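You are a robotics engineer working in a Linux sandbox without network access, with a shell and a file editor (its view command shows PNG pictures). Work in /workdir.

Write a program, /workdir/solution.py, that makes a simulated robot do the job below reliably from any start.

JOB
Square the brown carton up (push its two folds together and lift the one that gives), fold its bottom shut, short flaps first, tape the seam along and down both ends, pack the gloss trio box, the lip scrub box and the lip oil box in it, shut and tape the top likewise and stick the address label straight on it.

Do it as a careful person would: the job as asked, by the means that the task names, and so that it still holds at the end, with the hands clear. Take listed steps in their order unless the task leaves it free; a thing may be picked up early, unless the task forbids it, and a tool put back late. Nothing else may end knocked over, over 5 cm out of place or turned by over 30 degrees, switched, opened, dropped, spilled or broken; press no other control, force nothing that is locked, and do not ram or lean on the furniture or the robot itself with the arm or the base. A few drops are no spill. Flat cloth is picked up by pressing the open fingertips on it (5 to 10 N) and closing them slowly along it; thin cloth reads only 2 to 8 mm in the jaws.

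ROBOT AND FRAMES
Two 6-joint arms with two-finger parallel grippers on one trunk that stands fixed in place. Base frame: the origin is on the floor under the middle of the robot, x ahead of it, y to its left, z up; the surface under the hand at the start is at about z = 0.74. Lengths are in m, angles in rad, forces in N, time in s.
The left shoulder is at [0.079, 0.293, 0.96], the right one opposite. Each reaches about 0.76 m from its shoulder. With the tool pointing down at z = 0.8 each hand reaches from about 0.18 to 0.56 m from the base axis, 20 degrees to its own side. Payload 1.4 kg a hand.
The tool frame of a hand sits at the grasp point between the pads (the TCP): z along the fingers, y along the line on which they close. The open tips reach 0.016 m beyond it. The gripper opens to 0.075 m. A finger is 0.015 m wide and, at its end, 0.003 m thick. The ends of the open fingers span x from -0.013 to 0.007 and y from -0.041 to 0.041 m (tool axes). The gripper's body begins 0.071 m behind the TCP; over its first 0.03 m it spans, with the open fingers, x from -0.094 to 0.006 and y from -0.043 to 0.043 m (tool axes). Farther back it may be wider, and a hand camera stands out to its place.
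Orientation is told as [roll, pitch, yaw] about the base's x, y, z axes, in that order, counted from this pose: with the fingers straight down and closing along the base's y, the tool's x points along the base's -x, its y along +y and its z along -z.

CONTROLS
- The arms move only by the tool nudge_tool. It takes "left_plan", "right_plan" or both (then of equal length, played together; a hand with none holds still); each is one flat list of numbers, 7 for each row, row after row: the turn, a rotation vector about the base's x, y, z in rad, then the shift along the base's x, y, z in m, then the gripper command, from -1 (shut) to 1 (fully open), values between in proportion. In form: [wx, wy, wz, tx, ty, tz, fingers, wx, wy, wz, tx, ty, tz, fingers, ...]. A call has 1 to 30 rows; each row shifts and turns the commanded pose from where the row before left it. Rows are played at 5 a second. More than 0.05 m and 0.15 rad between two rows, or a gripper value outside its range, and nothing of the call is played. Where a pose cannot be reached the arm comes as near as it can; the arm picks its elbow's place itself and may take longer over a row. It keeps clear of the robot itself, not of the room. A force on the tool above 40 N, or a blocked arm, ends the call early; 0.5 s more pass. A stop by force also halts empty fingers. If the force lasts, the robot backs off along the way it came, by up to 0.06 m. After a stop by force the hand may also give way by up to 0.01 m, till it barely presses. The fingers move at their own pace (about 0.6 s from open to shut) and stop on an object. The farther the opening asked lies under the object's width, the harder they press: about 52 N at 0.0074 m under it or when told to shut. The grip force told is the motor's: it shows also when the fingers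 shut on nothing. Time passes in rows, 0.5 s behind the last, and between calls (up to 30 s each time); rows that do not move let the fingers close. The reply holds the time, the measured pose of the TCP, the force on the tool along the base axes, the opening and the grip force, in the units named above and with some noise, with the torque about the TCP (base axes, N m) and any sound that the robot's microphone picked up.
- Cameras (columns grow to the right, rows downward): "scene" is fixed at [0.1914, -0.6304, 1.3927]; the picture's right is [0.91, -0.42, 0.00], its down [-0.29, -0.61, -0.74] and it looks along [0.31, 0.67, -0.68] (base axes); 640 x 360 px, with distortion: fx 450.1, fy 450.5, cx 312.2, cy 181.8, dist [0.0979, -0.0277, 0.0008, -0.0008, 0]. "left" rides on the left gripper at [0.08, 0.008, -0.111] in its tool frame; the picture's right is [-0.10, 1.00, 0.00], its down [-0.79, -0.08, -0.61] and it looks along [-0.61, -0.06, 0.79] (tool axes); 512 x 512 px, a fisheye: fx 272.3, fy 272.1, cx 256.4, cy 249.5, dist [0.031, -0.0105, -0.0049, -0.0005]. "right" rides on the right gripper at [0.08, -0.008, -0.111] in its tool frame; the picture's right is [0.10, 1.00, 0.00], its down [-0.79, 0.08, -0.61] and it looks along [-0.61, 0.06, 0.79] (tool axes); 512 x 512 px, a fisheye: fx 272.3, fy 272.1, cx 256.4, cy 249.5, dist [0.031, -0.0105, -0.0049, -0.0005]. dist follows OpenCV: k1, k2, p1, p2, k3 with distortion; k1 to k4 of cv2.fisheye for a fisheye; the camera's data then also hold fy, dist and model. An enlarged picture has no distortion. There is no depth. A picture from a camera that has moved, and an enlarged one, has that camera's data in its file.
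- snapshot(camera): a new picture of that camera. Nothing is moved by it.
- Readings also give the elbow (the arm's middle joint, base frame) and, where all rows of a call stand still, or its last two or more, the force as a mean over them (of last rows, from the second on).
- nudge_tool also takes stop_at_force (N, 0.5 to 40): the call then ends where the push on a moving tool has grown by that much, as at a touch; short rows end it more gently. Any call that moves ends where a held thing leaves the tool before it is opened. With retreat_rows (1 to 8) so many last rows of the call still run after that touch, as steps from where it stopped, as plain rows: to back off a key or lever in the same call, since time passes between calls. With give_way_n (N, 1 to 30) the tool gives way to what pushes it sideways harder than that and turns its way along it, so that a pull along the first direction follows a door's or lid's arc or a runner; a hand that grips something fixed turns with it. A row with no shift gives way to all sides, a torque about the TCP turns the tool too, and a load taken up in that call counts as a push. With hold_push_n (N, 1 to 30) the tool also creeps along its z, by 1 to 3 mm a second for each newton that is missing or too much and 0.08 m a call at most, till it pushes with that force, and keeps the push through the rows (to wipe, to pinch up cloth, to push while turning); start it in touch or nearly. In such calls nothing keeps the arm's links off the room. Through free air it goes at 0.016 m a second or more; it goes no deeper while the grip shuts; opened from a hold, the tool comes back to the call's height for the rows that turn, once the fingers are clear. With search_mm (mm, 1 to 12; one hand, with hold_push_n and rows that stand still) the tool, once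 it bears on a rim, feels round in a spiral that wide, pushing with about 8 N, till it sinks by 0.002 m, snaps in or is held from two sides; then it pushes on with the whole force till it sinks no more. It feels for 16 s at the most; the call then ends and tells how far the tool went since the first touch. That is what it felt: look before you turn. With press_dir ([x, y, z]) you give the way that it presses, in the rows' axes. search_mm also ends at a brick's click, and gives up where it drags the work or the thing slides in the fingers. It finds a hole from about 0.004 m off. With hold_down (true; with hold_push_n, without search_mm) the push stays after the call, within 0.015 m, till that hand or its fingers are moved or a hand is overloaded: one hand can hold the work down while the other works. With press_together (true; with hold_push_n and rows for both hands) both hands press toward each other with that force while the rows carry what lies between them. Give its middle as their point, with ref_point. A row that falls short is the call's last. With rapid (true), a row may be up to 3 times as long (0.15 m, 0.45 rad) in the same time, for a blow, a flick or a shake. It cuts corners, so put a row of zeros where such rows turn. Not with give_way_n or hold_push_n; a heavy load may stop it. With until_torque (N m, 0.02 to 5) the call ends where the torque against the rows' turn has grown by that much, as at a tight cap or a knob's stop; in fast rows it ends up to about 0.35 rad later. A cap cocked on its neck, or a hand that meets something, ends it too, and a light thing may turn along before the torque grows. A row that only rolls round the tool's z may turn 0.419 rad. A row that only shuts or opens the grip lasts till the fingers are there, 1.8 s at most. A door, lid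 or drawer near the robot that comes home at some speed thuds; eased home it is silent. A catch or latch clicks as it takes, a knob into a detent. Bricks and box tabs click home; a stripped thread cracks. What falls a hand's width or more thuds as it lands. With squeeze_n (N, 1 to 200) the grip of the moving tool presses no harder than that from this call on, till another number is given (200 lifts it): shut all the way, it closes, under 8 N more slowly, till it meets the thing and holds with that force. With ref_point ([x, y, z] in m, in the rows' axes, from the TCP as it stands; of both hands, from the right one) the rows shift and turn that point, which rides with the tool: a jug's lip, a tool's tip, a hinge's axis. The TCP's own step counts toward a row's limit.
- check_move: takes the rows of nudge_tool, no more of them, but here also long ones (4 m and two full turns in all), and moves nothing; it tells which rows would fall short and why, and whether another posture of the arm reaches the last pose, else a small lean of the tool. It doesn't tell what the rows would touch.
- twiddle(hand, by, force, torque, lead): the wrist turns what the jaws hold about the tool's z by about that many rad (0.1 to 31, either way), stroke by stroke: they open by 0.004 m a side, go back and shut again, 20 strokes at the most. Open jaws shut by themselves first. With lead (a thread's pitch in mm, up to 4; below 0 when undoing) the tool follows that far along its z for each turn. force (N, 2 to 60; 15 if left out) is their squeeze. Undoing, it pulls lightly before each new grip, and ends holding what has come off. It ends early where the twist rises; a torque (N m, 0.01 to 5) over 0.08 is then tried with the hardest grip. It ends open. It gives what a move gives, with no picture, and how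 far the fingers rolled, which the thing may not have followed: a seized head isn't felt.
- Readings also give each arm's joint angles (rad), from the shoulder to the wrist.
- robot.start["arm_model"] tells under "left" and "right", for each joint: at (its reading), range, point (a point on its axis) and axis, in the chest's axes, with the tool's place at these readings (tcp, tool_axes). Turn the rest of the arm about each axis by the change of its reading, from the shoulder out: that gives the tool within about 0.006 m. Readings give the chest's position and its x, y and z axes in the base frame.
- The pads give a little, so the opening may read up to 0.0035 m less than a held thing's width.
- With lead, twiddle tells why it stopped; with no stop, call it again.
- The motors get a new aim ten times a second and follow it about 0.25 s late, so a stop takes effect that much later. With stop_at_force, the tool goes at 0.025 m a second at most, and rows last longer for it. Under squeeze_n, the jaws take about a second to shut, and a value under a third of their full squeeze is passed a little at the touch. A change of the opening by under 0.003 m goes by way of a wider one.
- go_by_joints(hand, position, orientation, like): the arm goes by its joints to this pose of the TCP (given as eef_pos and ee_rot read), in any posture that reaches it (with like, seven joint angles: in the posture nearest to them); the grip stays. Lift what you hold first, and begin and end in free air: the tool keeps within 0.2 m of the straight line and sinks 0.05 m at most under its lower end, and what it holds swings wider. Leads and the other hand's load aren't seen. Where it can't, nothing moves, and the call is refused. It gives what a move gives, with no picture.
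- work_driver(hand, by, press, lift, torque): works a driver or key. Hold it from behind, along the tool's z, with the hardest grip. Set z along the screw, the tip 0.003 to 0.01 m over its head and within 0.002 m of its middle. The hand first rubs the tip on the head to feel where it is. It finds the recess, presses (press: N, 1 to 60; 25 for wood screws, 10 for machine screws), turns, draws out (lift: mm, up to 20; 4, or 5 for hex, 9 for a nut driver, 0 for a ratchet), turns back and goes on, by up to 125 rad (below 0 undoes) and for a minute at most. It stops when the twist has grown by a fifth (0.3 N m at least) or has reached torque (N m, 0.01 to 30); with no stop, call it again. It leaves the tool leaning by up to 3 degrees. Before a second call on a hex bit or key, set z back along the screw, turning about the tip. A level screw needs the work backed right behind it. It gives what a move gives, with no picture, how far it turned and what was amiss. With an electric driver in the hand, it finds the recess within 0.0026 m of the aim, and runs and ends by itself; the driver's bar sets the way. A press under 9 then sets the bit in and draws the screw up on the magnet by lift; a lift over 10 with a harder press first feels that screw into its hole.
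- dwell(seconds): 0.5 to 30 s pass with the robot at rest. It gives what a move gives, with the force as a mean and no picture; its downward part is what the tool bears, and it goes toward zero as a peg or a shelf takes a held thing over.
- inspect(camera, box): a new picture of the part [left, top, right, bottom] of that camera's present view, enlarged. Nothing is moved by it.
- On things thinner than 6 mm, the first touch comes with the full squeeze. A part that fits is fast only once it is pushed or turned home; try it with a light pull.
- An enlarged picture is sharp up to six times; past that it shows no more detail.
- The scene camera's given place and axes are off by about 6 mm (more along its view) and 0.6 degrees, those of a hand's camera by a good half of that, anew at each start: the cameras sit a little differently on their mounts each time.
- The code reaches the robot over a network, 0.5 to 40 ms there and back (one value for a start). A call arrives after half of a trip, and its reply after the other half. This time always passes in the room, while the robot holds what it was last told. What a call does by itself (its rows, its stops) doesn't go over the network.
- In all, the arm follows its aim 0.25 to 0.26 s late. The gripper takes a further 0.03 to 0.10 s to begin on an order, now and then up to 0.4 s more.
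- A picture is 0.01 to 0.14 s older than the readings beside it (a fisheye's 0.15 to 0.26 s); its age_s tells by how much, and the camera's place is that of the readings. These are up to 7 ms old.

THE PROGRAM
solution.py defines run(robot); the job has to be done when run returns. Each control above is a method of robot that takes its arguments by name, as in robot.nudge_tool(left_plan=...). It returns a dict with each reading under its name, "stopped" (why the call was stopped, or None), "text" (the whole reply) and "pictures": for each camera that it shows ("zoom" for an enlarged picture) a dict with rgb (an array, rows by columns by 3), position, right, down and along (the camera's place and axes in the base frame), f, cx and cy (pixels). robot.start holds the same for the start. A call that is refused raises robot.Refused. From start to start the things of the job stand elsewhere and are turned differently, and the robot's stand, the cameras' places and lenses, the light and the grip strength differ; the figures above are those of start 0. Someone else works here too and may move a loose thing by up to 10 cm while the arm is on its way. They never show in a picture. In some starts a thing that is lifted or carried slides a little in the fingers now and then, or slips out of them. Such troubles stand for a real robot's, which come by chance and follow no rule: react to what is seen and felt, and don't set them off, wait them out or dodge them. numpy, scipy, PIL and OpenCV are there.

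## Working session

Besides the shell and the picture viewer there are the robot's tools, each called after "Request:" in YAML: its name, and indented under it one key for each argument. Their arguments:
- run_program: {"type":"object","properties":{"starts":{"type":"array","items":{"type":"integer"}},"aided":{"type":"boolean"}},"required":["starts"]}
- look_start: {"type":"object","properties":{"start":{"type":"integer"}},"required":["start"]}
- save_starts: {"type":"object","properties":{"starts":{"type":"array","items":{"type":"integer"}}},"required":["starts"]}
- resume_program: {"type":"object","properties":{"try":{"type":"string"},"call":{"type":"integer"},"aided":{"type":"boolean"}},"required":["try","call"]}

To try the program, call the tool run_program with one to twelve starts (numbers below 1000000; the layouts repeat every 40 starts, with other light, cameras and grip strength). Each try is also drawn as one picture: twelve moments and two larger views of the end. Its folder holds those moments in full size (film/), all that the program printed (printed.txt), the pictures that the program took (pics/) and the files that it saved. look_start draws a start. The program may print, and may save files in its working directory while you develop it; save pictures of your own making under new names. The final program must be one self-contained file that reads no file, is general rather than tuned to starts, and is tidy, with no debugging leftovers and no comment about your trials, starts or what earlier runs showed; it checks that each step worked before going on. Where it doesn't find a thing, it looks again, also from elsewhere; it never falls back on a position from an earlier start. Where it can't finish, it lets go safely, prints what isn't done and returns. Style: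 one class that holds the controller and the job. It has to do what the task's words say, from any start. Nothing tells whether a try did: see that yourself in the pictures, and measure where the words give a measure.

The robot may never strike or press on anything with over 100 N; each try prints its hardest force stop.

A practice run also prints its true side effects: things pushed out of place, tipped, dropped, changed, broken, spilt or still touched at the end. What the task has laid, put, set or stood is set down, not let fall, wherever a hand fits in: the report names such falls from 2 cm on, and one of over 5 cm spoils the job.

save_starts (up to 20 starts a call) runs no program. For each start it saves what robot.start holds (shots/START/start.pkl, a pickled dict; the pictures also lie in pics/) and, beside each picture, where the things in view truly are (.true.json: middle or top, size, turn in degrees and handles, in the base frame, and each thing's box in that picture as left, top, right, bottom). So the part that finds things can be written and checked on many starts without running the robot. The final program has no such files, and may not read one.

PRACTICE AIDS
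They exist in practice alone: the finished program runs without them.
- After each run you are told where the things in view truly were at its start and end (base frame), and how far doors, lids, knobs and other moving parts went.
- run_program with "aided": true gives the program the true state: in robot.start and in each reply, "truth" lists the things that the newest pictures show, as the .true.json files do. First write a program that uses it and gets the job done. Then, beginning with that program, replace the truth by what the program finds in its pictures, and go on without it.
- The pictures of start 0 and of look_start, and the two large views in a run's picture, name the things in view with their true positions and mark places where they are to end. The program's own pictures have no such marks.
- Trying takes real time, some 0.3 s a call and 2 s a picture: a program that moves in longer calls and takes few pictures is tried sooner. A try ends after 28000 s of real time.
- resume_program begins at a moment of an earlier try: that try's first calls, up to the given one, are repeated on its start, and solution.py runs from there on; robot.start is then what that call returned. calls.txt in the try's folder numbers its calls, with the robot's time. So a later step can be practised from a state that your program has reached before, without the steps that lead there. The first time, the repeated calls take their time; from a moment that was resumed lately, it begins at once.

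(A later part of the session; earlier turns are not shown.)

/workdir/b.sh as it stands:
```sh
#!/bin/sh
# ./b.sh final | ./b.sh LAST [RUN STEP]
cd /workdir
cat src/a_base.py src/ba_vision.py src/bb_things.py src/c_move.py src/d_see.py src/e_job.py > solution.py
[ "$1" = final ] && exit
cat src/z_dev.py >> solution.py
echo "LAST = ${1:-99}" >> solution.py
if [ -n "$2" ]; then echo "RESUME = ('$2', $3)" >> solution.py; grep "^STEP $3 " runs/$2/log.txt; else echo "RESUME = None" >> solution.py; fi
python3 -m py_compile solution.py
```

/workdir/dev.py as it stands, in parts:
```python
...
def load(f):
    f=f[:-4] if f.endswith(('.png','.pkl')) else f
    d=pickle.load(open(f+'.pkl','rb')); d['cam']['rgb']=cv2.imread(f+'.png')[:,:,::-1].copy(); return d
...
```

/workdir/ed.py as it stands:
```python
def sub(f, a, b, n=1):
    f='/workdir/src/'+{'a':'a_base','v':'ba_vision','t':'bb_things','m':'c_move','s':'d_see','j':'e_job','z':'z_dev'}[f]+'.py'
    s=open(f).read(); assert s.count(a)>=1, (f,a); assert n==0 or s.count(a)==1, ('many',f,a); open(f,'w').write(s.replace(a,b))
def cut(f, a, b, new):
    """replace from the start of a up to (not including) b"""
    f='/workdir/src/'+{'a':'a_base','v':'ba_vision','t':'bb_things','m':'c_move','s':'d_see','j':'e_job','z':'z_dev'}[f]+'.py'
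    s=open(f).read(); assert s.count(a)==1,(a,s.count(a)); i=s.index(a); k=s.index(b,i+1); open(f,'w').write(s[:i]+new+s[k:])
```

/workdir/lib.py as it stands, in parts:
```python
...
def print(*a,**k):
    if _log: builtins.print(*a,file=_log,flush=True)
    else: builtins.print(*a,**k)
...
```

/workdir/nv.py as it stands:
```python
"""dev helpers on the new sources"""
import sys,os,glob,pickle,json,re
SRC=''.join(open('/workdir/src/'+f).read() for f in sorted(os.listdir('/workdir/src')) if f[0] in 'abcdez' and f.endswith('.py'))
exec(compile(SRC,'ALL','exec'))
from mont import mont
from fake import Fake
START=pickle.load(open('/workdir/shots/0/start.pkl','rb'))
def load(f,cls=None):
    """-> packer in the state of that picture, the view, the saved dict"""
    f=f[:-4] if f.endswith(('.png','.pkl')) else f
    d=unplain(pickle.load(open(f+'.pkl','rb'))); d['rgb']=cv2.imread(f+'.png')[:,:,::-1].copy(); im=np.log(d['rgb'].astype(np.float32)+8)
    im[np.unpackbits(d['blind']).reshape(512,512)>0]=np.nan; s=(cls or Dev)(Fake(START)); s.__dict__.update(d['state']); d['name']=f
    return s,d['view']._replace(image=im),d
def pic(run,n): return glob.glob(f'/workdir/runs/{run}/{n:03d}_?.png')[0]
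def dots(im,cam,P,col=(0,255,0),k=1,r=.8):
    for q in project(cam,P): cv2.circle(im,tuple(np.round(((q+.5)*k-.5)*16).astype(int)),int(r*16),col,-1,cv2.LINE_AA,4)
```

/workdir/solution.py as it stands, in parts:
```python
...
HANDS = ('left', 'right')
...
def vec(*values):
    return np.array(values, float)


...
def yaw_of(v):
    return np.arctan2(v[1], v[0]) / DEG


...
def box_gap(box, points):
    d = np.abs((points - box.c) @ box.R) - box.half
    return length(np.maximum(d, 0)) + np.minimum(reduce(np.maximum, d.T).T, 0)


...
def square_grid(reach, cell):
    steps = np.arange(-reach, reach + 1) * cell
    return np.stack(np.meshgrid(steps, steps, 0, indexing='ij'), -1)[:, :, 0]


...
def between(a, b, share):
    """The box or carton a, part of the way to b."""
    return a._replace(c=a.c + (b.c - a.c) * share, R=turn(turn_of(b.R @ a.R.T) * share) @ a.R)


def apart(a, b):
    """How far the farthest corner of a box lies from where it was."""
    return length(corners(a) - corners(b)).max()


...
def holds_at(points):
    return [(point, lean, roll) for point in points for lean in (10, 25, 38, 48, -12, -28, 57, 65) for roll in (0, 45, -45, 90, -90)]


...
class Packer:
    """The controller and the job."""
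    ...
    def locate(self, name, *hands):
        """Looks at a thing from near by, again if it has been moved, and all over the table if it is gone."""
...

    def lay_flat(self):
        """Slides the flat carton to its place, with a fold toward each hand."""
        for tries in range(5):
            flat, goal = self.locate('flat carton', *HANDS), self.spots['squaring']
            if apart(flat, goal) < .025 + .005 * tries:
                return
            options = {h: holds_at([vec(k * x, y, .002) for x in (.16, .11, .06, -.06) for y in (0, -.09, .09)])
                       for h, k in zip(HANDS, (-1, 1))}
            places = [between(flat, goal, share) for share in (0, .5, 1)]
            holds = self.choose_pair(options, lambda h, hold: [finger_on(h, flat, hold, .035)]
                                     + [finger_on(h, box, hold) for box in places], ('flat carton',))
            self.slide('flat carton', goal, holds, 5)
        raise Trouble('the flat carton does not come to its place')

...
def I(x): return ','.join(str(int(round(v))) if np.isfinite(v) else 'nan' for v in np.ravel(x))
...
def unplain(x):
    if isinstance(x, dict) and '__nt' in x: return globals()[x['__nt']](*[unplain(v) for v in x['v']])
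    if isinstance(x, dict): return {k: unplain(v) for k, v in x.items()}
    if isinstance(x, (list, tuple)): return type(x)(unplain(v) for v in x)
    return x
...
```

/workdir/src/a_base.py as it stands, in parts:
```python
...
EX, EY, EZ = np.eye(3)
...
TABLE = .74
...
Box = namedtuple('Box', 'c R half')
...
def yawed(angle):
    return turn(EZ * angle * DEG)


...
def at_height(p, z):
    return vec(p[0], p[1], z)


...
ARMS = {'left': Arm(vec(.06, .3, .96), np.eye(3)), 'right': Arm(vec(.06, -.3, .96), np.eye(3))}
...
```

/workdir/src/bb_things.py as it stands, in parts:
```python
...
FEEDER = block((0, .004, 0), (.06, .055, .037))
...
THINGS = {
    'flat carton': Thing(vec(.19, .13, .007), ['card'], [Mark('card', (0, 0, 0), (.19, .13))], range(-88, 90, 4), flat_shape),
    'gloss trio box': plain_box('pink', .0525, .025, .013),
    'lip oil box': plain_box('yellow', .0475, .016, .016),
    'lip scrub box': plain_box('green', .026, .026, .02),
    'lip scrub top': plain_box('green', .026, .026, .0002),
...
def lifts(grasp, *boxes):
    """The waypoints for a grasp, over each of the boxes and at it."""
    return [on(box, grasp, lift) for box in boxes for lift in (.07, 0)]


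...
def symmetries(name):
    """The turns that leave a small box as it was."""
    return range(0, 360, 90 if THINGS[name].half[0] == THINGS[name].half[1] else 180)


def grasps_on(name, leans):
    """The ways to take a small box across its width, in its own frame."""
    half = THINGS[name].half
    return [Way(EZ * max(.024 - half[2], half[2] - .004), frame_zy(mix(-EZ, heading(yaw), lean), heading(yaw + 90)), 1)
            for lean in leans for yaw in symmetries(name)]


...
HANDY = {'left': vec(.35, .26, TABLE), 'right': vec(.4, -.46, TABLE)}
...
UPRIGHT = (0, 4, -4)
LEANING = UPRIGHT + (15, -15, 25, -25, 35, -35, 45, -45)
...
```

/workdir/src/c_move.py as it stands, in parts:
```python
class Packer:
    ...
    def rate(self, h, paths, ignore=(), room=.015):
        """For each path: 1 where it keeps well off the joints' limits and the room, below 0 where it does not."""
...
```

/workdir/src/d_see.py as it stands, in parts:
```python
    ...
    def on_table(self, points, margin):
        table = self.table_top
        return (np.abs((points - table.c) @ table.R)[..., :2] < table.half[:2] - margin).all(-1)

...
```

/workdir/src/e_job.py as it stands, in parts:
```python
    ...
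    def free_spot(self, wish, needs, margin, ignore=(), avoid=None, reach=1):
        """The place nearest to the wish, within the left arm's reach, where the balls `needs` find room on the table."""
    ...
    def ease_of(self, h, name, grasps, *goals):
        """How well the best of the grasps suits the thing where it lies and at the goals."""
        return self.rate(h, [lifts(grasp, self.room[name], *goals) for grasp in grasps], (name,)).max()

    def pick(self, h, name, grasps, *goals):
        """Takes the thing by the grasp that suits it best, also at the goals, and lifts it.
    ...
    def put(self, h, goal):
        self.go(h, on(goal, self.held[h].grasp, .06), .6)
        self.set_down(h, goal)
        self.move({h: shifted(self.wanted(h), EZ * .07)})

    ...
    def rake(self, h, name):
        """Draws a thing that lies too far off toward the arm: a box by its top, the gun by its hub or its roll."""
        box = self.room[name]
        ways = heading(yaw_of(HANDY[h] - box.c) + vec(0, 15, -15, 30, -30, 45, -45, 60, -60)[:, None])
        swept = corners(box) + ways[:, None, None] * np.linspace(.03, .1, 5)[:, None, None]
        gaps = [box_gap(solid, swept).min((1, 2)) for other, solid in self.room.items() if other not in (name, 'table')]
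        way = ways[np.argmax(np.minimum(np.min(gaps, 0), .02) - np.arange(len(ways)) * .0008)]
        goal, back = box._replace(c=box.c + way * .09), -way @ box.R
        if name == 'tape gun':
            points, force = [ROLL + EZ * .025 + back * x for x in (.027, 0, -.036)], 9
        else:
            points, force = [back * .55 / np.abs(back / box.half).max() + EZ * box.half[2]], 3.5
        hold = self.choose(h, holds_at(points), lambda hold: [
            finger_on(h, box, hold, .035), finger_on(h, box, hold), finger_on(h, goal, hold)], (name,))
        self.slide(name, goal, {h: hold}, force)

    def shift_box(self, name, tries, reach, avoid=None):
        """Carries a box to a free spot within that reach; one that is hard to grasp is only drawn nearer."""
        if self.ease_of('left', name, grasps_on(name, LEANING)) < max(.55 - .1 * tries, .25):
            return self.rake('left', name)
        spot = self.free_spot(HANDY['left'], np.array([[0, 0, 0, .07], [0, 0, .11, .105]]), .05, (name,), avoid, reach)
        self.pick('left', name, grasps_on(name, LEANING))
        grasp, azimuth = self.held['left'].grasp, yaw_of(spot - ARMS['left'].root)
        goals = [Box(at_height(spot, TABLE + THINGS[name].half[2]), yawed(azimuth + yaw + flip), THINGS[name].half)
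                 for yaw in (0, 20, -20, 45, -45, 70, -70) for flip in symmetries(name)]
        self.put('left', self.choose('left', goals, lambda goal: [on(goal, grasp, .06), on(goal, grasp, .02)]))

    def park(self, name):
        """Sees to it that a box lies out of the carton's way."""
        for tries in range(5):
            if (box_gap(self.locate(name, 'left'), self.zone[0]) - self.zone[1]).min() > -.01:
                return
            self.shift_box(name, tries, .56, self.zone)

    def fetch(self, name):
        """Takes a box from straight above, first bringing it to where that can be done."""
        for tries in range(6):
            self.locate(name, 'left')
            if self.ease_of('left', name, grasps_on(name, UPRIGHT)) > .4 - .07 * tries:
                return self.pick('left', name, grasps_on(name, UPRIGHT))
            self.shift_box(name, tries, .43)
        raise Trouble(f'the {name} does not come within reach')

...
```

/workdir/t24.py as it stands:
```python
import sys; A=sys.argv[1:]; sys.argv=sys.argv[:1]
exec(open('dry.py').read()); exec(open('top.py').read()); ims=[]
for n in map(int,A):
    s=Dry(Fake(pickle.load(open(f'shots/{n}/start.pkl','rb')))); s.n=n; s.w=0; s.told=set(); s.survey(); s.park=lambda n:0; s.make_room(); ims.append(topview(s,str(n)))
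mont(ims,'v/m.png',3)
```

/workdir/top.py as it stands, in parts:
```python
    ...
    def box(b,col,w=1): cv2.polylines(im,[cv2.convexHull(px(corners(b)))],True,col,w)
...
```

View /workdir/v/m.png

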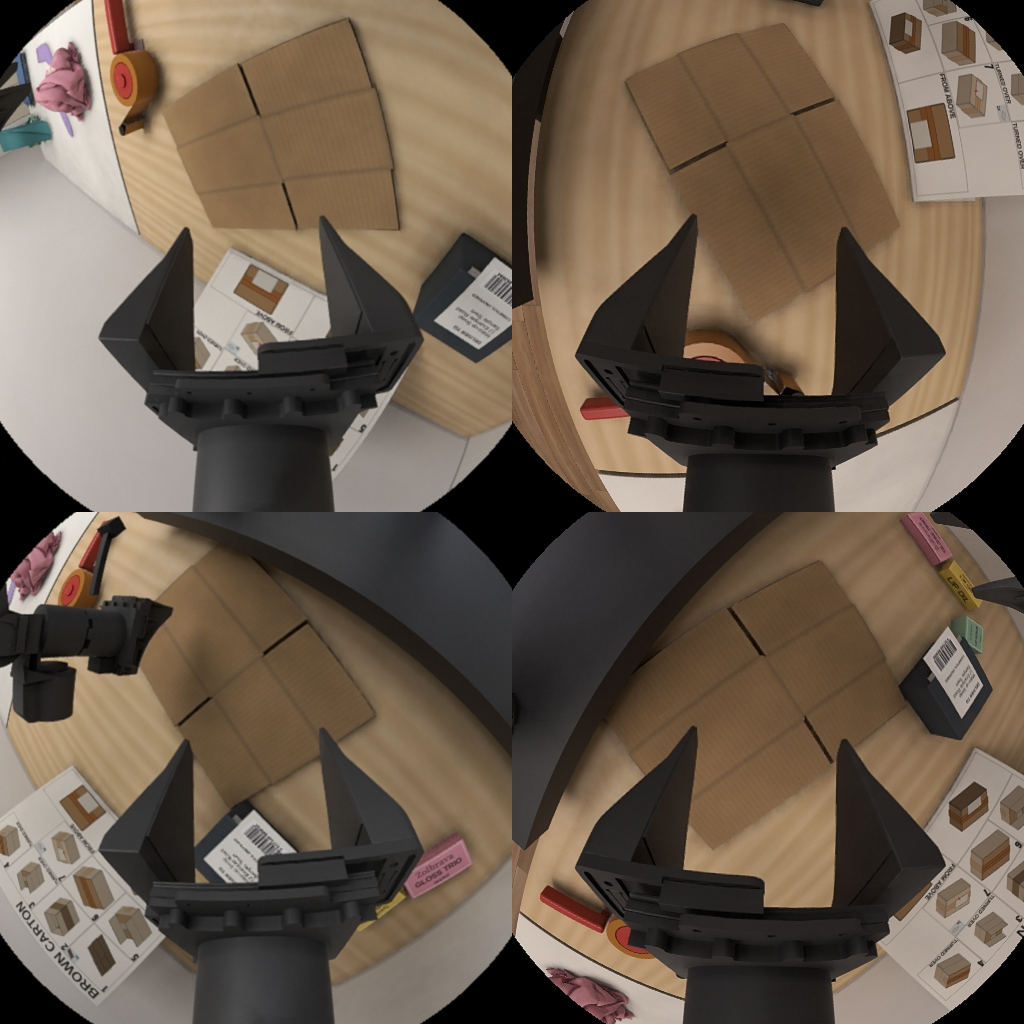

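```bash
cd /workdir; cat src/bb_things.py; grep -n "def corners" -A4 src/*.py; grep -n "def between" -A5 src/*.py; grep -n "def apart" -A4 src/*.py;  grep -n "def square_grid" -A4 src/*.py; cat dr.sh
```

```text
# ---------------------------------------------------------------- the things

# Half the size of a thing that stands on the table, its colours, its coloured rectangles, the turns at which it is sought,
# and a function that gives its edges and solids for an eye; all in its own frame.
Thing = namedtuple('Thing', 'half colours marks turns shape')
# A level rectangle of one colour; a framed one has another colour all round it.
Mark = namedtuple('Mark', 'colour middle half framed', defaults=(True,))


def block(centre, half):
    return Box(vec(*centre), np.eye(3), vec(*half))


def flat_shape(eye):
    """Edges and creases of the flat carton; x runs from the fold under its upper short wall to the other fold."""
    def at(x, y):
        return vec(x, y, min((x + .19) / .16, 1) * .0056)

    edges = [edge(at(.19, -.048), at(.19, .048), EX, STEP), edge(at(-.03, -.045), at(-.03, .045), EX, LINE)]
    for k in (1, -1):
        edges += [edge(at(.188, k * .052), at(.188, k * .128), EX, STEP),
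                  edge(at(-.187, k * .0465), at(-.033, k * .0465), EY, LINE),
                  edge(at(-.027, k * .05), at(.187, k * .05), EY, LINE),
                  edge(at(-.03, k * .055), at(-.03, k * .125), EX, LINE)]
        facing = (eye[1] * k - .13) / eye[2]
        if facing < 0:
            edges += [edge(at(-.027, k * .13), at(.187, k * .13), EY * k, STEP),
                      edge(at(-.187, k * .1265), at(-.033, k * .1265), EY * k, STEP)]
        else:
            edges += [edge(vec(-.187, k * .13, -.007), vec(.027, k * .13, -.007), EY * k, STEP)]
        if facing > .3:
            edges += [edge(at(-.027, k * .13), at(.187, k * .13), -EY * k, STEP)]
    height = -.007 * (eye[0] < -.19)
    return joined(edges + [edge(vec(-.189, -.125, height), vec(-.189, .125, height), -EX, STEP)]), []


def plain_box(colour, *half):
    box = block((0, 0, 0), half)
    return Thing(box.half, [colour], [Mark(colour, (0, 0, z), half[:2]) for z in (half[2], -half[2])],
                 np.arange(-90, 90, 9) * (.5 if half[0] == half[1] else 1), lambda eye: (edges_of([box], .007), [box]))


ROLLER, ROLL, GUN_WEIGHT = vec(.141, -.05, 0), vec(.036, .009, 0), 4.5
HANDLE = block((-.0915, -.017, 0), (.0615, .0105, .017))
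GUN_EDGES = joined([circle(ROLL + EZ * .024, .052, 40), circle(ROLL + EZ * .0243, .036, 32),
                    circle(ROLL + EZ * .028, .0134, 12), circle(ROLLER + EZ * .025, .012, 12), edges_of([HANDLE], .009)])
GUN_BALLS = np.array([[x, -.017, 0, .019] for x in (-.14, -.11, -.08, -.05)]
                     + [[*(ROLL + heading(a) * .026), .032] for a in range(0, 360, 60)]
                     + [[x, y, z, .012] for x, y in ((.141, -.05), (.118, -.034), (.1, -.02)) for z in (-.018, .018)])
LABEL = block((0, -.026, .0375), (.038, .057, .0002))
FEEDER = block((0, .004, 0), (.06, .055, .037))
BOXES = ('gloss trio box', 'lip scrub box', 'lip oil box')
THINGS = {
    'flat carton': Thing(vec(.19, .13, .007), ['card'], [Mark('card', (0, 0, 0), (.19, .13))], range(-88, 90, 4), flat_shape),
    'gloss trio box': plain_box('pink', .0525, .025, .013),
    'lip oil box': plain_box('yellow', .0475, .016, .016),
    'lip scrub box': plain_box('green', .026, .026, .02),
    'lip scrub top': plain_box('green', .026, .026, .0002),
    'tape gun': Thing(vec(.154, .063, .029), ['red', 'tape', 'black'],
                      [Mark('red', (.036, .009, .026), (.034, .034)), Mark('red', (-.09, -.017, .015), (.06, .012))],
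                      range(-180, 180, 6), lambda eye: (GUN_EDGES, [HANDLE, block(ROLL, (.04, .04, .022))])),
    'label feeder': Thing(vec(.06, .085, .038), ['white', 'black'],
                          [Mark('white', LABEL.c, LABEL.half[:2]), Mark('black', (0, .045, .037), (.055, .011), False)]
                          + [Mark('black', (x, 0, .037), (.009, .05), False) for x in (-.05, .05)],
                          range(-90, 90, 6), lambda eye: (edges_of([LABEL, FEEDER], .009), [LABEL, FEEDER])),
    'label': plain_box('white', .057, .038, .0002),
    'table': Thing(vec(.36, .6, 0), [], [Mark('wood', (0, 0, 0), (.36, .6), False)], range(-60, 60, 2), None),
    'leaflet': Thing(vec(.21, .03, 0), [], [Mark('white', (0, .03, 0), (.21, .03)), Mark('wood', (0, -.015, 0), (.21, .015), False)],
                     range(-21, 22, 3), None)}

# The set-up carton: the middle of its walls; its axes, along its long walls, across them and along the tube; how far
# it is off square; and the angles of the two short and the two long flaps, at the upper and at the lower end.
Carton = namedtuple('Carton', 'c R skew flaps')
BOARD, FLAP, TOP = .0035, .08, .0535
# The flap that each hand folds.
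FLAP_OF = {'short': {'right': 0, 'left': 1}, 'long': {'left': 2, 'right': 3}}
# The angles of an end's flaps at the stages of shutting it.
STAGES = OPEN, *_ = (0, 0, 0, 0), (50, 50, 0, 0), (86, 86, 0, 0), (88, 88, 52, 52), (90, 90, 90, 90)


def panels(carton):
    """The carton's walls and flaps, by name."""
    (u, f, w), found = carton.R.T, {}
    across, square = mix(f, u, carton.skew), mix(u, -f, carton.skew)
    for i, (middle, inward) in enumerate(((u * .11, -square), (u * -.11, square), (across * .08, -f), (across * -.08, f))):
        kind, width, height = ('short', .08, .0465) if i < 2 else ('long', .11, .05)
        side = np.cross(w, inward)
        found[f'carton wall {i}'] = Box(carton.c + middle - inward * BOARD / 2, np.stack([inward, side, w], 1),
                                        vec(BOARD / 2, width + .002, height))
        for end, out, angle in zip(('upper', 'lower'), (w, -w), carton.flaps[:, i]):
            along, face = mix(out, inward, angle), mix(inward, -out, angle)
            found[f'carton {end} {kind} flap {i}'] = Box(
                carton.c + middle + out * height + along * FLAP / 2 - face * BOARD / 2,
                np.stack([face, side, along], 1), vec(BOARD / 2, width - .002, FLAP / 2))
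    return found


def settled(carton):
    """The carton, set down on the table."""
    lowest = min(box.c[2] - np.abs(box.R[2]) @ box.half for box in panels(carton).values())
    return carton._replace(c=carton.c + EZ * (TABLE - lowest))


def lying(flat, skew):
    """The tube that the flat carton makes when its lower wall stays in place; its bottom counts as the upper end."""
    u, w, _ = flat.R.T
    return settled(Carton(flat.c - u * .08 * (1 - sin(skew)), np.c_[u, EZ, -w], skew, np.zeros((2, 4))))


def tipped(carton, angle):
    """The lying carton, tipped up about the far rim of its lower wall."""
    rim, tilt = carton.c - carton.R @ vec(0, .08, .13), turn(-carton.R[:, 0] * angle * DEG)
    return carton._replace(c=rim + tilt @ (carton.c - rim), R=tilt @ carton.R)


def faced_up(carton):
    """A standing carton with the end that is on top as its upper end and its long axis pointing to the right."""
    c, R, skew, flaps = carton
    if R[2, 2] < -.5:
        R, skew, flaps = R * vec(1, -1, -1), -skew, flaps[::-1, [0, 1, 3, 2]]
    if R[2, 2] > .5 and R[:, 0] @ heading(-60) < 0:
        R, flaps = R * vec(-1, -1, 1), flaps[:, [1, 0, 3, 2]]
    return Carton(c, R, skew, flaps)


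def stowed(carton, name, yaw=0):
    """A box at its place in the carton."""
    (across, over), half = STOWAGE[name], THINGS[name].half
    return Box(carton.c + carton.R @ vec(0, across, over + half[2] - .0465), carton.R @ yawed(yaw), half)


def on(box, grasp, lift=0, force=None):
    """The waypoint for a grasp that is given in the frame of the box."""
    return Way(box.c + box.R @ grasp.p + EZ * lift, box.R @ grasp.R, grasp.grip, force)


def lifts(grasp, *boxes):
    """The waypoints for a grasp, over each of the boxes and at it."""
    return [on(box, grasp, lift) for box in boxes for lift in (.07, 0)]


def between(a, b, share):
    """The box or carton a, part of the way to b."""
    return a._replace(c=a.c + (b.c - a.c) * share, R=turn(turn_of(b.R @ a.R.T) * share) @ a.R)


def apart(a, b):
    """How far the farthest corner of a box lies from where it was."""
    return length(corners(a) - corners(b)).max()


def finger_on(h, box, hold, lift=0, force=None):
    """Shut fingers on a point of the box, leaning away from their arm's root and rolled as the hold tells."""
    point, lean, roll = hold
    p = box.c + box.R @ point
    out = unit(at_height(p - ARMS[h].root, 0))
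    return poke(p + EZ * lift, frame_zx(mix(-EZ, out, lean), -out) @ yawed(roll), -EZ, force)


def holds_at(points):
    return [(point, lean, roll) for point in points for lean in (10, 25, 38, 48, -12, -28, 57, 65) for roll in (0, 45, -45, 90, -90)]


def balls_of(name):
    """The balls that cover a thing that is carried, in its own frame."""
    return GUN_BALLS if name == 'tape gun' else np.c_[corners(block((0, 0, 0), THINGS[name].half - .008)), [.008] * 8]


def symmetries(name):
    """The turns that leave a small box as it was."""
    return range(0, 360, 90 if THINGS[name].half[0] == THINGS[name].half[1] else 180)


def grasps_on(name, leans):
    """The ways to take a small box across its width, in its own frame."""
    half = THINGS[name].half
    return [Way(EZ * max(.024 - half[2], half[2] - .004), frame_zy(mix(-EZ, heading(yaw), lean), heading(yaw + 90)), 1)
            for lean in leans for yaw in symmetries(name)]


def flap_pinches(carton):
    """The ways to pinch one of the carton's upper long flaps, in its own frame."""
    pinches = []
    for along, lean, side, flip in product((0, -.045, .045, -.075, .075), PINCH_LEANS, (1, -1), (1, -1)):
        flap = mix(EZ, -EY * side, carton.flaps[0, 2 + (side < 0)])
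        R = frame_zy(mix(-flap, EX, lean), np.cross(flap, EX) * flip)
        pinches.append(Way(vec(along, .0815 * side, .05) + flap * .062, R, .4))
    return pinches


def gun_grasps(side):
    """The ways to take the gun's handle: with the hand's camera toward the nose (-1) or away from it (1)."""
    return [Way(vec(-.045, -.017, -.004), frame_zy(mix(-EZ, EX, lean), EY * side), .6)
            for lean in ((15, 20, 10) if side < 0 else (0, 10, 20, 30, -10, 40))]


# Balls that cover the flat carton, and these with the room that squaring it up takes.
FLAT_BALLS = np.array([[x, y, 0, .06] for x in np.linspace(-.15, .15, 5) for y in (-.09, 0, .09)])
SQUARING_BALLS = np.vstack([FLAT_BALLS, [[-.225, y, 0, .07] for y in (-.085, .085)], [[-.28, .045, .04, .07], [.2, 0, 0, .07]]])
ACROSS, ASLANT = -90, -32
# Where a kind of work is best done: a place or that of other work, the carton's yaw, balls that cover the room that it takes,
# the least distance from the table's edge, and the greatest from the left arm's root.
Work = namedtuple('Work', 'wish yaw balls margin reach')
WORK = {'squaring': Work((.41, -.14), ACROSS, SQUARING_BALLS, .11, 1),
        'short flaps': Work((.39, -.01), ACROSS, np.array([[0, 0, 0, .17]]), .095, 1),
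        'long flaps': Work((.42, -.04), ASLANT, np.array([[0, 0, 0, .19]]), .13, 1),
        'packing': Work('short flaps', ACROSS, np.array([[x, y, 0, .06] for x in (-.075, .075) for y in (-.045, .045)]), .085, .445)}
# The table, as far as it might reach, and the robot's own trunk.
FIXTURES = {'table': block((.6, 0, TABLE - .1), (1, 2, .1)), 'trunk': block((-.025, 0, .86), (.197, .425, .025)),
            'mast': block((-.1, 0, 1.3), (.08, .08, .5))}
# Where each hand works most easily.
HANDY = {'left': vec(.35, .26, TABLE), 'right': vec(.4, -.46, TABLE)}
# The leans of the hand that packs a box, of the hand that only moves it, and of one that pinches a flap.
UPRIGHT = (0, 4, -4)
LEANING = UPRIGHT + (15, -15, 25, -25, 35, -35, 45, -45)
PINCH_LEANS = (0, -15, 15, -30, 30, -45, 45, -60, 60)
# Where each box lies in the carton: across it, and over its floor.
STOWAGE = {'gloss trio box': (-.028, 0), 'lip scrub box': (-.034, .026), 'lip oil box': (.034, 0)}
# Azimuth and pitch of the pictures that give the overview.
GLANCES = {'left': ((-40, 3), (-45, 44), (0, 14), (-10, 44)), 'right': ((-35, 8), (-25, 42), (20, 34), (45, 5))}
FURTHER_GLANCES = {'left': ((-70, 25), (-25, 25), (15, 0)), 'right': ((-5, 15), (50, 25), (75, 0))}

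src/a_base.py:104:def corners(box):
src/a_base.py-105-    return box.c + (box.half * list(product((-1, 1), repeat=3))) @ box.R.T
src/a_base.py-106-
src/a_base.py-107-
src/a_base.py-108-def ball_gap(a, b):
src/bb_things.py:144:def between(a, b, share):
src/bb_things.py-145-    """The box or carton a, part of the way to b."""
src/bb_things.py-146-    return a._replace(c=a.c + (b.c - a.c) * share, R=turn(turn_of(b.R @ a.R.T) * share) @ a.R)
src/bb_things.py-147-
src/bb_things.py-148-
src/bb_things.py-149-def apart(a, b):
src/bb_things.py:149:def apart(a, b):
src/bb_things.py-150-    """How far the farthest corner of a box lies from where it was."""
src/bb_things.py-151-    return length(corners(a) - corners(b)).max()
src/bb_things.py-152-
src/bb_things.py-153-
src/ba_vision.py:95:def square_grid(reach, cell):
src/ba_vision.py-96-    steps = np.arange(-reach, reach + 1) * cell
src/ba_vision.py-97-    return np.stack(np.meshgrid(steps, steps, 0, indexing='ij'), -1)[:, :, 0]
src/ba_vision.py-98-
src/ba_vision.py-99-
#!/bin/sh
# two dry runs in parallel: dr.sh "1 3" "6 9"
export OMP_NUM_THREADS=1; cd /workdir
timeout 560 python3 dry.py $1 > v/d1.txt 2>&1 &
timeout 560 python3 dry.py $2 > v/d2.txt 2>&1; wait; cat v/d1.txt v/d2.txt | cut -c1-190
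```

```bash
cd /workdir; python3 - <<'E'
from ed import *
cut('j','    def lay_flat(self):',"            options = {h: holds_at([vec(k * x, y, .002)",'''    def way_round(self, flat, goal):
        """The goal of the flat carton or, where it would catch on something on its way there, a place to slide it to first."""
        sheet = square_grid(10, .1).reshape(-1, 3) * flat.half
        solids = [box for name, box in self.room.items() if name not in ('table', 'flat carton')]

        def cost(stage):
            swept = [between(stage, end, share) for end in (flat, goal) for share in (0, .2, .4, .6, .8)]
            gap = min(box_gap(solid, box.c + sheet @ box.R.T).min() for solid in solids for box in swept)
            return max(.012 - gap, 0) + .02 * (apart(flat, stage) + apart(stage, goal)) + .003 * (stage is not goal)

        return min([goal] + [goal._replace(c=goal.c + vec(x, y, 0)) for x in (-.01, .05) for y in (-.2, -.14, -.07, .07, .14, .2)], key=cost)

    def lay_flat(self):
        """Slides the flat carton to its place, with a fold toward each hand."""
        for tries in range(6):
            flat, goal = self.locate('flat carton', *HANDS), self.spots['squaring']
            if apart(flat, goal) < .025 + .004 * tries:
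                return
            goal = goal if tries % 3 == 2 else self.way_round(flat, goal)
''')
E
cat dry.py | head -80; ./b.sh 99
cat > t68.py <<'E'
import sys,glob,pickle,numpy as np
import solution as S
from solution import *
seen=set()
for f in sorted(glob.glob('runs/0[56]*/step2.pkl'))[::-1]:
    n=int(f.split('start')[1].split('/')[0])%40
    if n in seen: continue
    try:
        d=unplain(pickle.load(open(f,'rb')))
    except Exception as e: continue
    seen.add(n); s=Packer.__new__(Packer); s.__dict__.update(d['state'])
    flat,goal=s.room['flat carton'],s.spots['squaring']; st=s.way_round(flat,goal)
    sheet = square_grid(10, .1).reshape(-1, 3) * flat.half
    def gap(stage): return min((round(1e3*box_gap(solid, box.c + sheet @ box.R.T).min()),k) for k,solid in s.room.items() if k not in('table','flat carton') for box in [between(stage, end, share) for end in (flat, goal) for share in (0, .2, .4, .6, .8)])
    print(n,I(flat.c[:2]*1e3),I(yaw_of(flat.R[:,0])),'->',I(goal.c[:2]*1e3),gap(goal),*(['via',I(st.c[:2]*1e3),gap(st)] if st is not goal else []))
E
python3 t68.py | sort -n
```

```text
"""dry run without physics: python3 dry.py layouts... ; env FIRST/LAST"""
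from nv import *
ROOMS=pickle.load(open('/workdir/v/rooms.pkl','rb'))
class Dry(Packer):
    def survey(s):
        d=unplain(ROOMS[s.n]); s.room.update(d['room']); s.table_top=d['table_top']; s.mount=d['mount']
        if 'tape gun' not in s.room: s.room['tape gun']=Box(vec(.05,-.53,.769),yawed(-40),THINGS['tape gun'].half)
        s.rest('right'); s.rest('left'); s.gun_home=s.locate('tape gun','right'); s.rest('right'); s.locate('label feeder','left')
    def command_for(s,h,t): return forward(s.arm[h],t.q)[:2]
    def trim(s,*a,**k): pass
    def reconcile(s,h,k): pass
    def check_label(s,place): s.look("right",corners(place),(0,40))
    def lag(s,h,at=TIP): return super().lag(h,at)-(s.target[h].wrench[:3]*.001 if sys._getframe(1).f_code.co_name=='squeeze' else 0)
    def see_gun_in_hand(s): pass
    def snap(s,h): return View(h,s.joints(h),s.mount[h],None)
    def tints_at(s,view,points,solids=()): return points*np.nan
    def recognize(s,name,views): return 0
    def see_packed(s,name):
        c,R,_,_=s.carton; s.look('left',(c+square_grid(20,.005)*(1,.7,0)@R.T)[::8,::8].reshape(-1,3),(0,25)); s.k=getattr(s,'k',0)+('scrub' in name); return R[:,0]*.008*(s.k==1 and 'scrub' in name)
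    def see_carton(s,*a,**k):
        points=np.vstack([corners(box) for box in panels(s.carton).values()])
        for h in HANDS: s.look(h,points,(25,65),['carton'])
    def pick(s,h,name,grasps,*g): s.w=2*(HANDLE if name=='tape gun' else THINGS[name]).half[1]; print('   pick',name,I(s.room[name].c[:2]*1e3),I(yaw_of(s.room[name].R[:,0]))) if V else 0; super().pick(h,name,grasps,*g)
    def put(s,h,goal): print('    put',I(goal.c[:2]*1e3),I(yaw_of(goal.R[:,0]))) if V else 0; super().put(h,goal)
    def slide(s,name,goal,holds,force):
        box=s.room[name]; P=np.array([corners(between(box,goal,t)) for t in np.linspace(0,1,12)]); P=np.linspace(P[:,:,None],P[:,None],9)
        gaps={n:round(box_gap(b,P).min()*1e3) for n,b in s.room.items() if n not in(name,'table')}
        print('   slide',name,I(box.c[:2]*1e3),I(yaw_of(box.R[:,0])),'->',I(goal.c[:2]*1e3),[I(x[0][:2]*100)+f'/{x[1]}/{x[2]}' for x in holds.values()],{n:g for n,g in gaps.items() if g<12}); super().slide(name,goal,holds,force)
    def width(s,h): return s.w if h in s.target and s.target[h].grip==-1 else s.reading[h+'_grip_width']
    def roll_on(s,hold,along,over,pitch,*a):
        r=super().roll_on(hold,along,over,pitch,*a); s.heard+='snap'*(pitch==48)
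        return (.1255,over-.02) if along>.117 and over>0 else r
    def choose(s,h,options,path_of,ignore=(),room=.015):
        sc=s.rate(h,[path_of(o) for o in options],ignore,room).max()
        if sc<.35: print('      choose',caller(),round(sc,2),s.why(h,[path_of(o) for o in options],ignore,room))
        return super().choose(h,options,path_of,ignore,room)
    def choose_pair(s,options,path_of,ignore=(),room=.015):
        sc,r=super().rate_pair(options,path_of,ignore,room)
        if sc<-.1: print('      PAIR',caller(),round(sc,2),*[s.why(h,[path_of(h,o) for o in options[h]],ignore+('arm',),room) for h in HANDS])
        r=super().choose_pair(options,path_of,ignore,room); P={h:[path_of(h,r[h])] for h in HANDS}
        sc=[s.rate(h,P[h],ignore+('arm',),room)[0] for h in HANDS]; g=ball_gap(*[s.balls(h,s.postures(h,P[h])[0][0],P[h][0][0].grip) for h in HANDS]).min()
        if min(sc)<.35 or g<.008: print('      pair',caller(),I(vec(*sc)*100),'gap',round(g*1e3))
        return r
    def why(s,h,paths,ignore,room):
        sc=s.rate(h,paths,ignore,room); i=sc.argmax(); q,m=s.postures(h,[paths[i]]); q=q[0]; C,r=s.balls(h,q,paths[0][0].grip); r[FINGER_ENDS]=-1
        g={n:round(float((box_gap(b,C)-r).min())*1e3) for n,b in s.room.items() if not n.startswith(ignore)}
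        if 'arm' not in ignore: g['arm']=round(1e3*ball_gap((C,r),s.balls(OTHER[h])).min()-10)
        L=np.minimum(q-LIMITS[:,0],LIMITS[:,1]-q); k=np.unravel_index(L.argmin(),L.shape)
        return f"[{h[0]} {sc[i]:.2f} m{m.min()/DEG:.0f} j{k[1]+1}@{k[0]} {({n:v for n,v in g.items() if v<6})}]"
    def rate_pair(s,*a):
        r=super().rate_pair(*a)
        if caller().startswith('roll'): s.rolls=getattr(s,'rolls',[])+[r]
        return r
    def roll(s,*a):
        s.rolls=[]
        try: super().roll(*a)
        finally:
            r=max(s.rolls,key=lambda r:r[0])
            if r[0]<.25 or len(s.rolls)>3: print('      roll',round(r[0],2),len(s.rolls),*r[1].values())
    def play(s,targets):
        for h in targets[0]:
            Q=np.array([x[h].q for x in targets]); C,r=s.balls(h,Q,targets[-1][h].grip); r[FINGER_ENDS]=-1; o=OTHER[h]
            bad={n:round(float((box_gap(b,C)-r).min())*1e3) for n,b in s.room.items()}
            bad['arm']=round(1e3*ball_gap((C,r),s.balls(o,np.array([x[o].q for x in targets]),targets[-1][o].grip) if o in targets[0] else s.balls(o)).min())
            m=np.minimum(Q-LIMITS[:,0],LIMITS[:,1]-Q).min(0)/DEG; free=sys._getframe(1).f_code.co_name=='go'; who=caller()
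            bad={n:v for n,v in bad.items() if v<-3 and (free or not (n.startswith('carton') or s.held[h] and n=='table' or n in BOXES+('tape gun',) and who.startswith(('pick','set_down','put','pack'))))}
            if (bad or m.min()<3) and (who,h) not in s.told: s.told.add((who,h)); print('      !',who,h,bad,'j',m.argmin()+1,round(m.min()))
        super().play(targets)
    def work(s):
        for x in s.steps():
            if not s.attempt(*x): return
    def attempt(s,name,step):
        t=s.reading['time_s']; t0=time.time()
        try: step()
        except Trouble as e: print('  TROUBLE',name,e,[f'{x.name}:{x.lineno}' for x in traceback.extract_tb(e.__traceback__)[1:]]); return False
        if V: print(' ',name,round(s.reading['time_s']-t),'s',round(time.time()-t0),'cpu')
        if name=='make room': print('   spots',{k[:5]:I(v.c[:2]*100) for k,v in s.spots.items()})
        return True
V=os.environ.get('V')
for n in map(int,sys.argv[1:]):
0 435,-135 -96 -> 410,-100 (38, 'tape gun')
1 526,-254 -53 -> 410,-140 (26, 'label feeder')
2 433,-252 -111 -> 400,-180 (52, 'tape gun')
3 462,-267 -63 -> 280,-70 (-7, 'label feeder') via 270,-210 (16, 'tape gun')
4 507,-162 -60 -> 450,-140 (54, 'tape gun')
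5 432,-214 -98 -> 390,-140 (-3, 'tape gun') via 380,-70 (11, 'tape gun')
7 475,-180 -61 -> 400,-170 (57, 'leaflet')
8 370,-288 -119 -> 380,-230 (-7, 'tape gun') via 370,-160 (6, 'tape gun')
10 391,-158 -90 -> 410,-140 (97, 'tape gun')
11 421,-316 -119 -> 410,-140 (-7, 'tape gun') via 460,-70 (5, 'tape gun')
12 414,-196 -124 -> 330,-210 (33, 'label feeder')
13 302,-150 -120 -> 290,-140 (34, 'tape gun')
14 476,-273 -121 -> 400,-140 (30, 'label feeder')
15 296,-179 -110 -> 320,-180 (30, 'tape gun')
16 518,-199 -113 -> 450,-140 (58, 'label feeder')
17 492,-262 -109 -> 430,-140 (38, 'label feeder')
18 494,-245 -80 -> 410,-140 (36, 'tape gun')
19 409,-215 -84 -> 360,-140 (18, 'label feeder')
20 442,-217 -65 -> 400,-180 (64, 'tape gun')
21 483,-222 -126 -> 410,-140 (24, 'label feeder')
22 455,-113 -103 -> 410,-140 (72, 'tape gun')
23 448,-252 -90 -> 390,-240 (48, 'tape gun')
24 456,-268 -95 -> 410,-140 (-2, 'tape gun') via 400,-70 (12, 'tape gun')
26 412,-194 -101 -> 390,-170 (86, 'tape gun')
27 432,-311 -83 -> 370,-140 (30, 'label feeder')
29 512,-216 -93 -> 410,-190 (45, 'leaflet')
30 464,-258 -61 -> 410,-140 (43, 'label feeder')
31 418,-245 -82 -> 410,-140 (22, 'tape gun')
33 566,-225 -68 -> 410,-140 (65, 'tape gun')
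34 440,-137 -90 -> 380,-120 (44, 'lip scrub box')
35 409,-256 -115 -> 380,-130 (4, 'label feeder') via 370,-200 (25, 'label feeder')
36 472,-203 -116 -> 410,-140 (33, 'tape gun')
37 444,-203 -71 -> 410,-140 (126, 'trunk')
38 452,-212 -118 -> 400,-160 (72, 'tape gun')
39 467,-251 -99 -> 370,-120 (13, 'label feeder')
```

```bash
cd /workdir; python3 - <<'E'
from ed import *
cut('j','    def way_round(self, flat, goal):',"    def lay_flat(self):",'''    def way_round(self, flat, goal):
        """The goal of the flat carton or, where it would catch on the label feeder, a place to slide it to first."""
        sheet = square_grid(10, .1).reshape(-1, 3) * flat.half
        stages = [goal._replace(c=goal.c + vec(-.01, y, 0)) for y in (-.2, -.14, -.07, .07, .14, .2)]

        def cost(stage):
            swept = [between(stage, end, share) for end in (flat, goal) for share in (0, .2, .4, .6, .8)]
            gap = min(box_gap(self.room['label feeder'], box.c + sheet @ box.R.T).min() for box in swept)
            return max(.012 - gap, 0) + .02 * (apart(flat, stage) + apart(stage, goal)) + .003 * (stage is not goal)

        return min([goal, *stages], key=cost)

''')
E
./b.sh 99; V=1 ./dr.sh "6" "9"; python3 t24.py 6 9
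```

```text
== layout 6
  find the things 14 s 0 cpu
   pick gloss trio box 494,-18 -98
    put 580,240 -7
  make room 40 s 2 cpu
   spots {'squar': '39,-17', 'short': '39,-1', 'long ': '35,-20', 'packi': '39,0'}
   slide flat carton 332,-288 -152 -> 380,-370 ['-16,0/38/90', '11,0/-12/90'] {'leaflet': -25, 'tape gun': -7}
   slide flat carton 380,-370 -90 -> 390,-170 ['-16,0/25/90', '16,0/10/-45'] {'leaflet': -25}
  square the carton up 114 s 3 cpu
  stand the carton bottom up 37 s 1 cpu
  fold the bottom's short flaps 86 s 2 cpu
  fold the bottom's long flaps 72 s 2 cpu
   pick tape gun 50,-506 -24
    put 71,-520 -21
   pick tape gun 71,-520 -21
    put 71,-520 -21
  tape the bottom 178 s 4 cpu
      ! meet:983 right {'trunk': -13} j 3 13
      ! roll:1714 right {'trunk': -6} j 3 6
      ! roll:1717 right {} j 4 0
      roll -0.1 18 (33, 1, 5) (47, 1, 65)
  turn the carton over 76 s 5 cpu
   pick gloss trio box 580,240 -7
      choose shift_box:1461 -0.54 [l -0.54 m7 j6@0 {'carton upper short flap 0': -8, 'carton upper long flap 3': -4}]
  TROUBLE pack the gloss trio box the left hand finds no room for its work ['<lambda>:2156', 'pack:2077', 'fetch:1476', 'shift_box:1461', 'choose:36', 'choose:899']
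   sim 666 calls 257
== layout 9
  find the things 14 s 0 cpu
   pick gloss trio box 393,40 -165
    put 570,220 61
   pick lip oil box 542,107 -148
      choose shift_box:1461 -0.36 [l -0.36 m-7 j3@0 {}]
    put 590,120 161
  TROUBLE make room the left arm cannot reach its place ['make_room:1519', 'park:1468', 'shift_box:1461', 'put:24', 'put:1420', 'go:958']
   sim 58 calls 24
```

View /workdir/v/m.png

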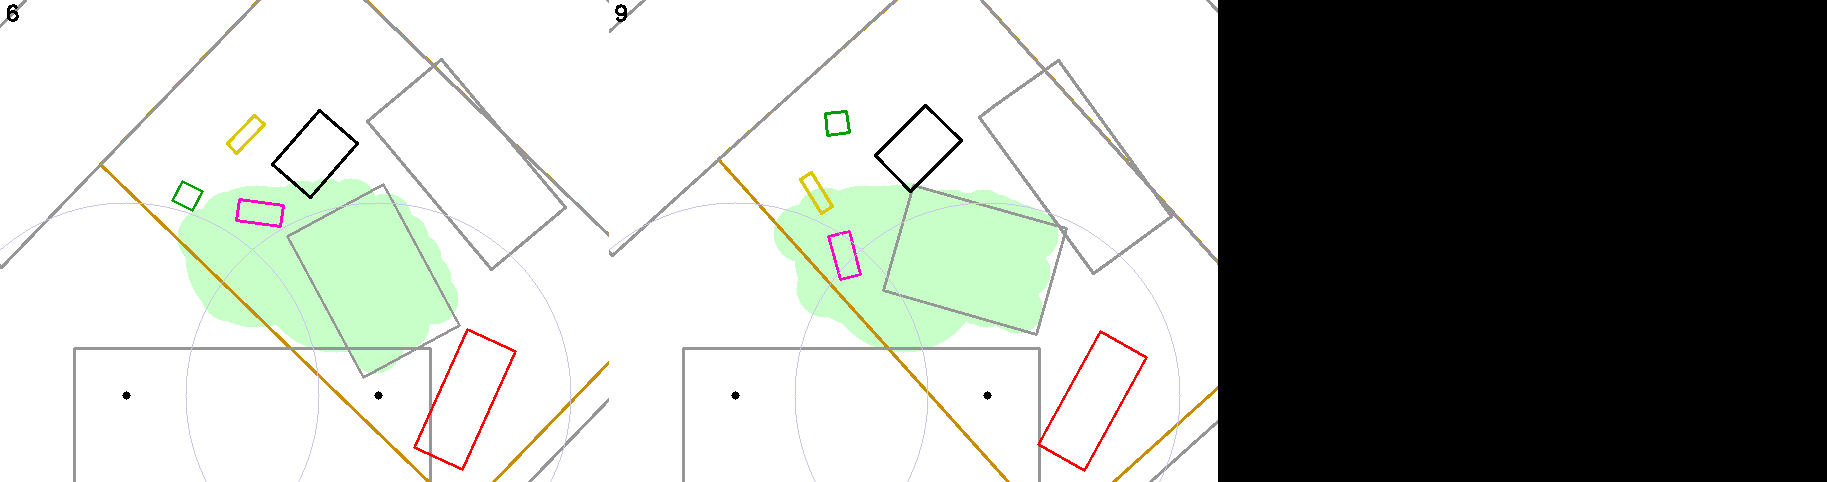

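```bash
cd /workdir; python3 - <<'E'
from ed import *
sub('j',"""        sheet = square_grid(10, .1).reshape(-1, 3) * flat.half
""","""        sheet = square_grid(10, .1).reshape(-1, 3) * flat.half + EZ * .03
        feeder = self.room['label feeder']._replace(half=FEEDER.half)
""")
sub('j',"gap = min(box_gap(self.room['label feeder'], box.c","gap = min(box_gap(feeder, box.c")
sub('j',"return max(.012 - gap, 0) + .02","return max(.02 - gap, 0) + .02")
cut('j','    def shift_box(self','    def park(self','''    def shift_box(self, name, tries, leans, reach, avoid=None):
        """Carries a box to a free spot where a hand with these leans can take it; one that is hard to grasp is only drawn nearer."""
        grasps, half = grasps_on(name, LEANING), THINGS[name].half
        if self.ease_of('left', name, grasps) < max(.55 - .1 * tries, .25):
            return self.rake('left', name)
        spots = [self.free_spot(HANDY['left'], BOX_ROOM, margin, (name,), avoid, reach + more)
                 for margin, more in ((.05, 0), (.04, .01), (.032, .025), (.04, -.04))]
        goals = [Box(at_height(spot, TABLE + half[2]), yawed(yaw_of(spot - ARMS['left'].root) + yaw + flip), half)
                 for spot in spots for yaw in (0, 25, -25, 55, -55) for flip in symmetries(name)]
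        ease = [min(self.ease_of('left', name, grasps, goal), .5,
                    self.rate('left', [lifts(grasp, goal) for grasp in grasps_on(name, leans)], (name,)).max()) for goal in goals]
        goal = goals[np.argmax(ease - np.linspace(0, .3, len(goals)))]
        self.pick('left', name, grasps, goal)
        self.put('left', goal)

''')
sub('j',"self.shift_box(name, tries, .56, self.zone)","self.shift_box(name, tries, LEANING, .56, self.zone)")
sub('j',"self.shift_box(name, tries, .43)","self.shift_box(name, tries, UPRIGHT, .43)")
sub('t',"# Where each hand works most easily.\n","# Balls that cover a small box and the hand over it.\nBOX_ROOM = np.array([[0, 0, 0, .07], [0, 0, .11, .105]])\n# Where each hand works most easily.\n")
sub('j',"way = ways[np.argmax(np.minimum(np.min(gaps, 0), .02) - np.arange(len(ways)) * .0008)]","""stays = self.on_table(box.c + ways * .09, .035)
        way = ways[np.argmax(np.minimum(np.min(gaps, 0), .02) - np.arange(len(ways)) * .0008 + stays)]""")
E
./b.sh 99; python3 t68.py | sort -n | grep via; V=1 ./dr.sh "6" "9" | grep -v "^  [a-z]"
```

```text
3 462,-267 -63 -> 280,-70 (-7, 'label feeder') via 270,-140 (5, 'label feeder')
39 467,-251 -99 -> 370,-120 (13, 'label feeder') via 360,-190 (17, 'label feeder')
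== layout 6
   pick gloss trio box 494,-18 -98
    put 580,240 -7
   spots {'squar': '39,-17', 'short': '39,-1', 'long ': '35,-20', 'packi': '39,0'}
   slide flat carton 332,-288 -152 -> 380,-370 ['-16,0/38/90', '11,0/-12/90'] {'leaflet': -25, 'tape gun': -7}
   slide flat carton 380,-370 -90 -> 390,-170 ['-16,0/25/90', '16,0/10/-45'] {'leaflet': -25}
   pick tape gun 50,-506 -24
    put 71,-520 -21
   pick tape gun 71,-520 -21
    put 71,-520 -21
      ! meet:985 right {'trunk': -13} j 3 13
      ! roll:1722 right {'trunk': -6} j 3 6
      ! roll:1725 right {} j 4 0
      roll -0.1 18 (33, 1, 5) (47, 1, 65)
   pick gloss trio box 580,240 -7
    put 480,180 -16
   pick gloss trio box 480,180 -16
   pick lip scrub box 534,155 -117
    put 510,200 167
   pick lip scrub box 510,200 167
      choose rake:1451 0.35 [l 0.35 m26 j3@0 {'carton upper long flap 2': 5}]
   slide lip oil box 682,16 -44 -> 609,69 ['3,0/48/-90'] {}
   pick lip oil box 609,69 -44
    put 510,200 -13
   pick lip oil box 510,200 -13
   pick tape gun 71,-520 -21
      pair beside_gun:1927 100,11 gap 11
      ! roll_on:1961 right {'trunk': -8} j 3 1
      ! lay_tape:2007 right {'trunk': -10} j 3 3
      ! lay_tape:2011 right {'trunk': -11} j 3 7
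    put 71,-520 -21
   pick tape gun 71,-520 -21
    put 50,-506 -24
      ! label:2135 left {'trunk': -7} j 5 50
   sim 1323 calls 530
== layout 9
   pick gloss trio box 393,40 -165
    put 570,220 171
   pick lip oil box 542,107 -148
    put 590,140 163
   spots {'squar': '40,-14', 'short': '39,-1', 'long ': '35,-10', 'packi': '39,0'}
   slide flat carton 383,-270 -106 -> 400,-140 ['-16,0/10/90', '16,0/10/0'] {'leaflet': -6, 'label feeder': -6}
   pick tape gun 47,-550 -29
      ! roll_on:1961 right {'mast': -7} j 5 35
      ! lay_tape:2007 right {'mast': -11} j 3 30
      ! lay_tape:2011 right {'mast': -23} j 5 34
    put 47,-550 -29
      ! meet:985 right {'trunk': -8} j 3 0
      ! roll:1722 right {'trunk': -16} j 3 -3
      ! roll:1725 right {'trunk': -8} j 3 -2
      roll -0.14 18 (40, 1, 15) (40, -1, 55)
   pick gloss trio box 570,220 171
    put 500,180 165
   pick gloss trio box 500,180 165
   slide lip scrub box 708,58 -84 -> 618,57 ['0,1/48/-90'] {}
      choose rake:1451 -0.43 [l -0.43 m-9 j3@0 {'carton upper short flap 1': -1, 'carton upper long flap 2': -7}]
  TROUBLE pack the lip scrub box the left hand finds no room for its work ['<lambda>:2164', 'pack:2085', 'fetch:1483', 'shift_box:1459', 'rake:1451', 'choose:36', 'choose:901']
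   sim 684 calls 272
```

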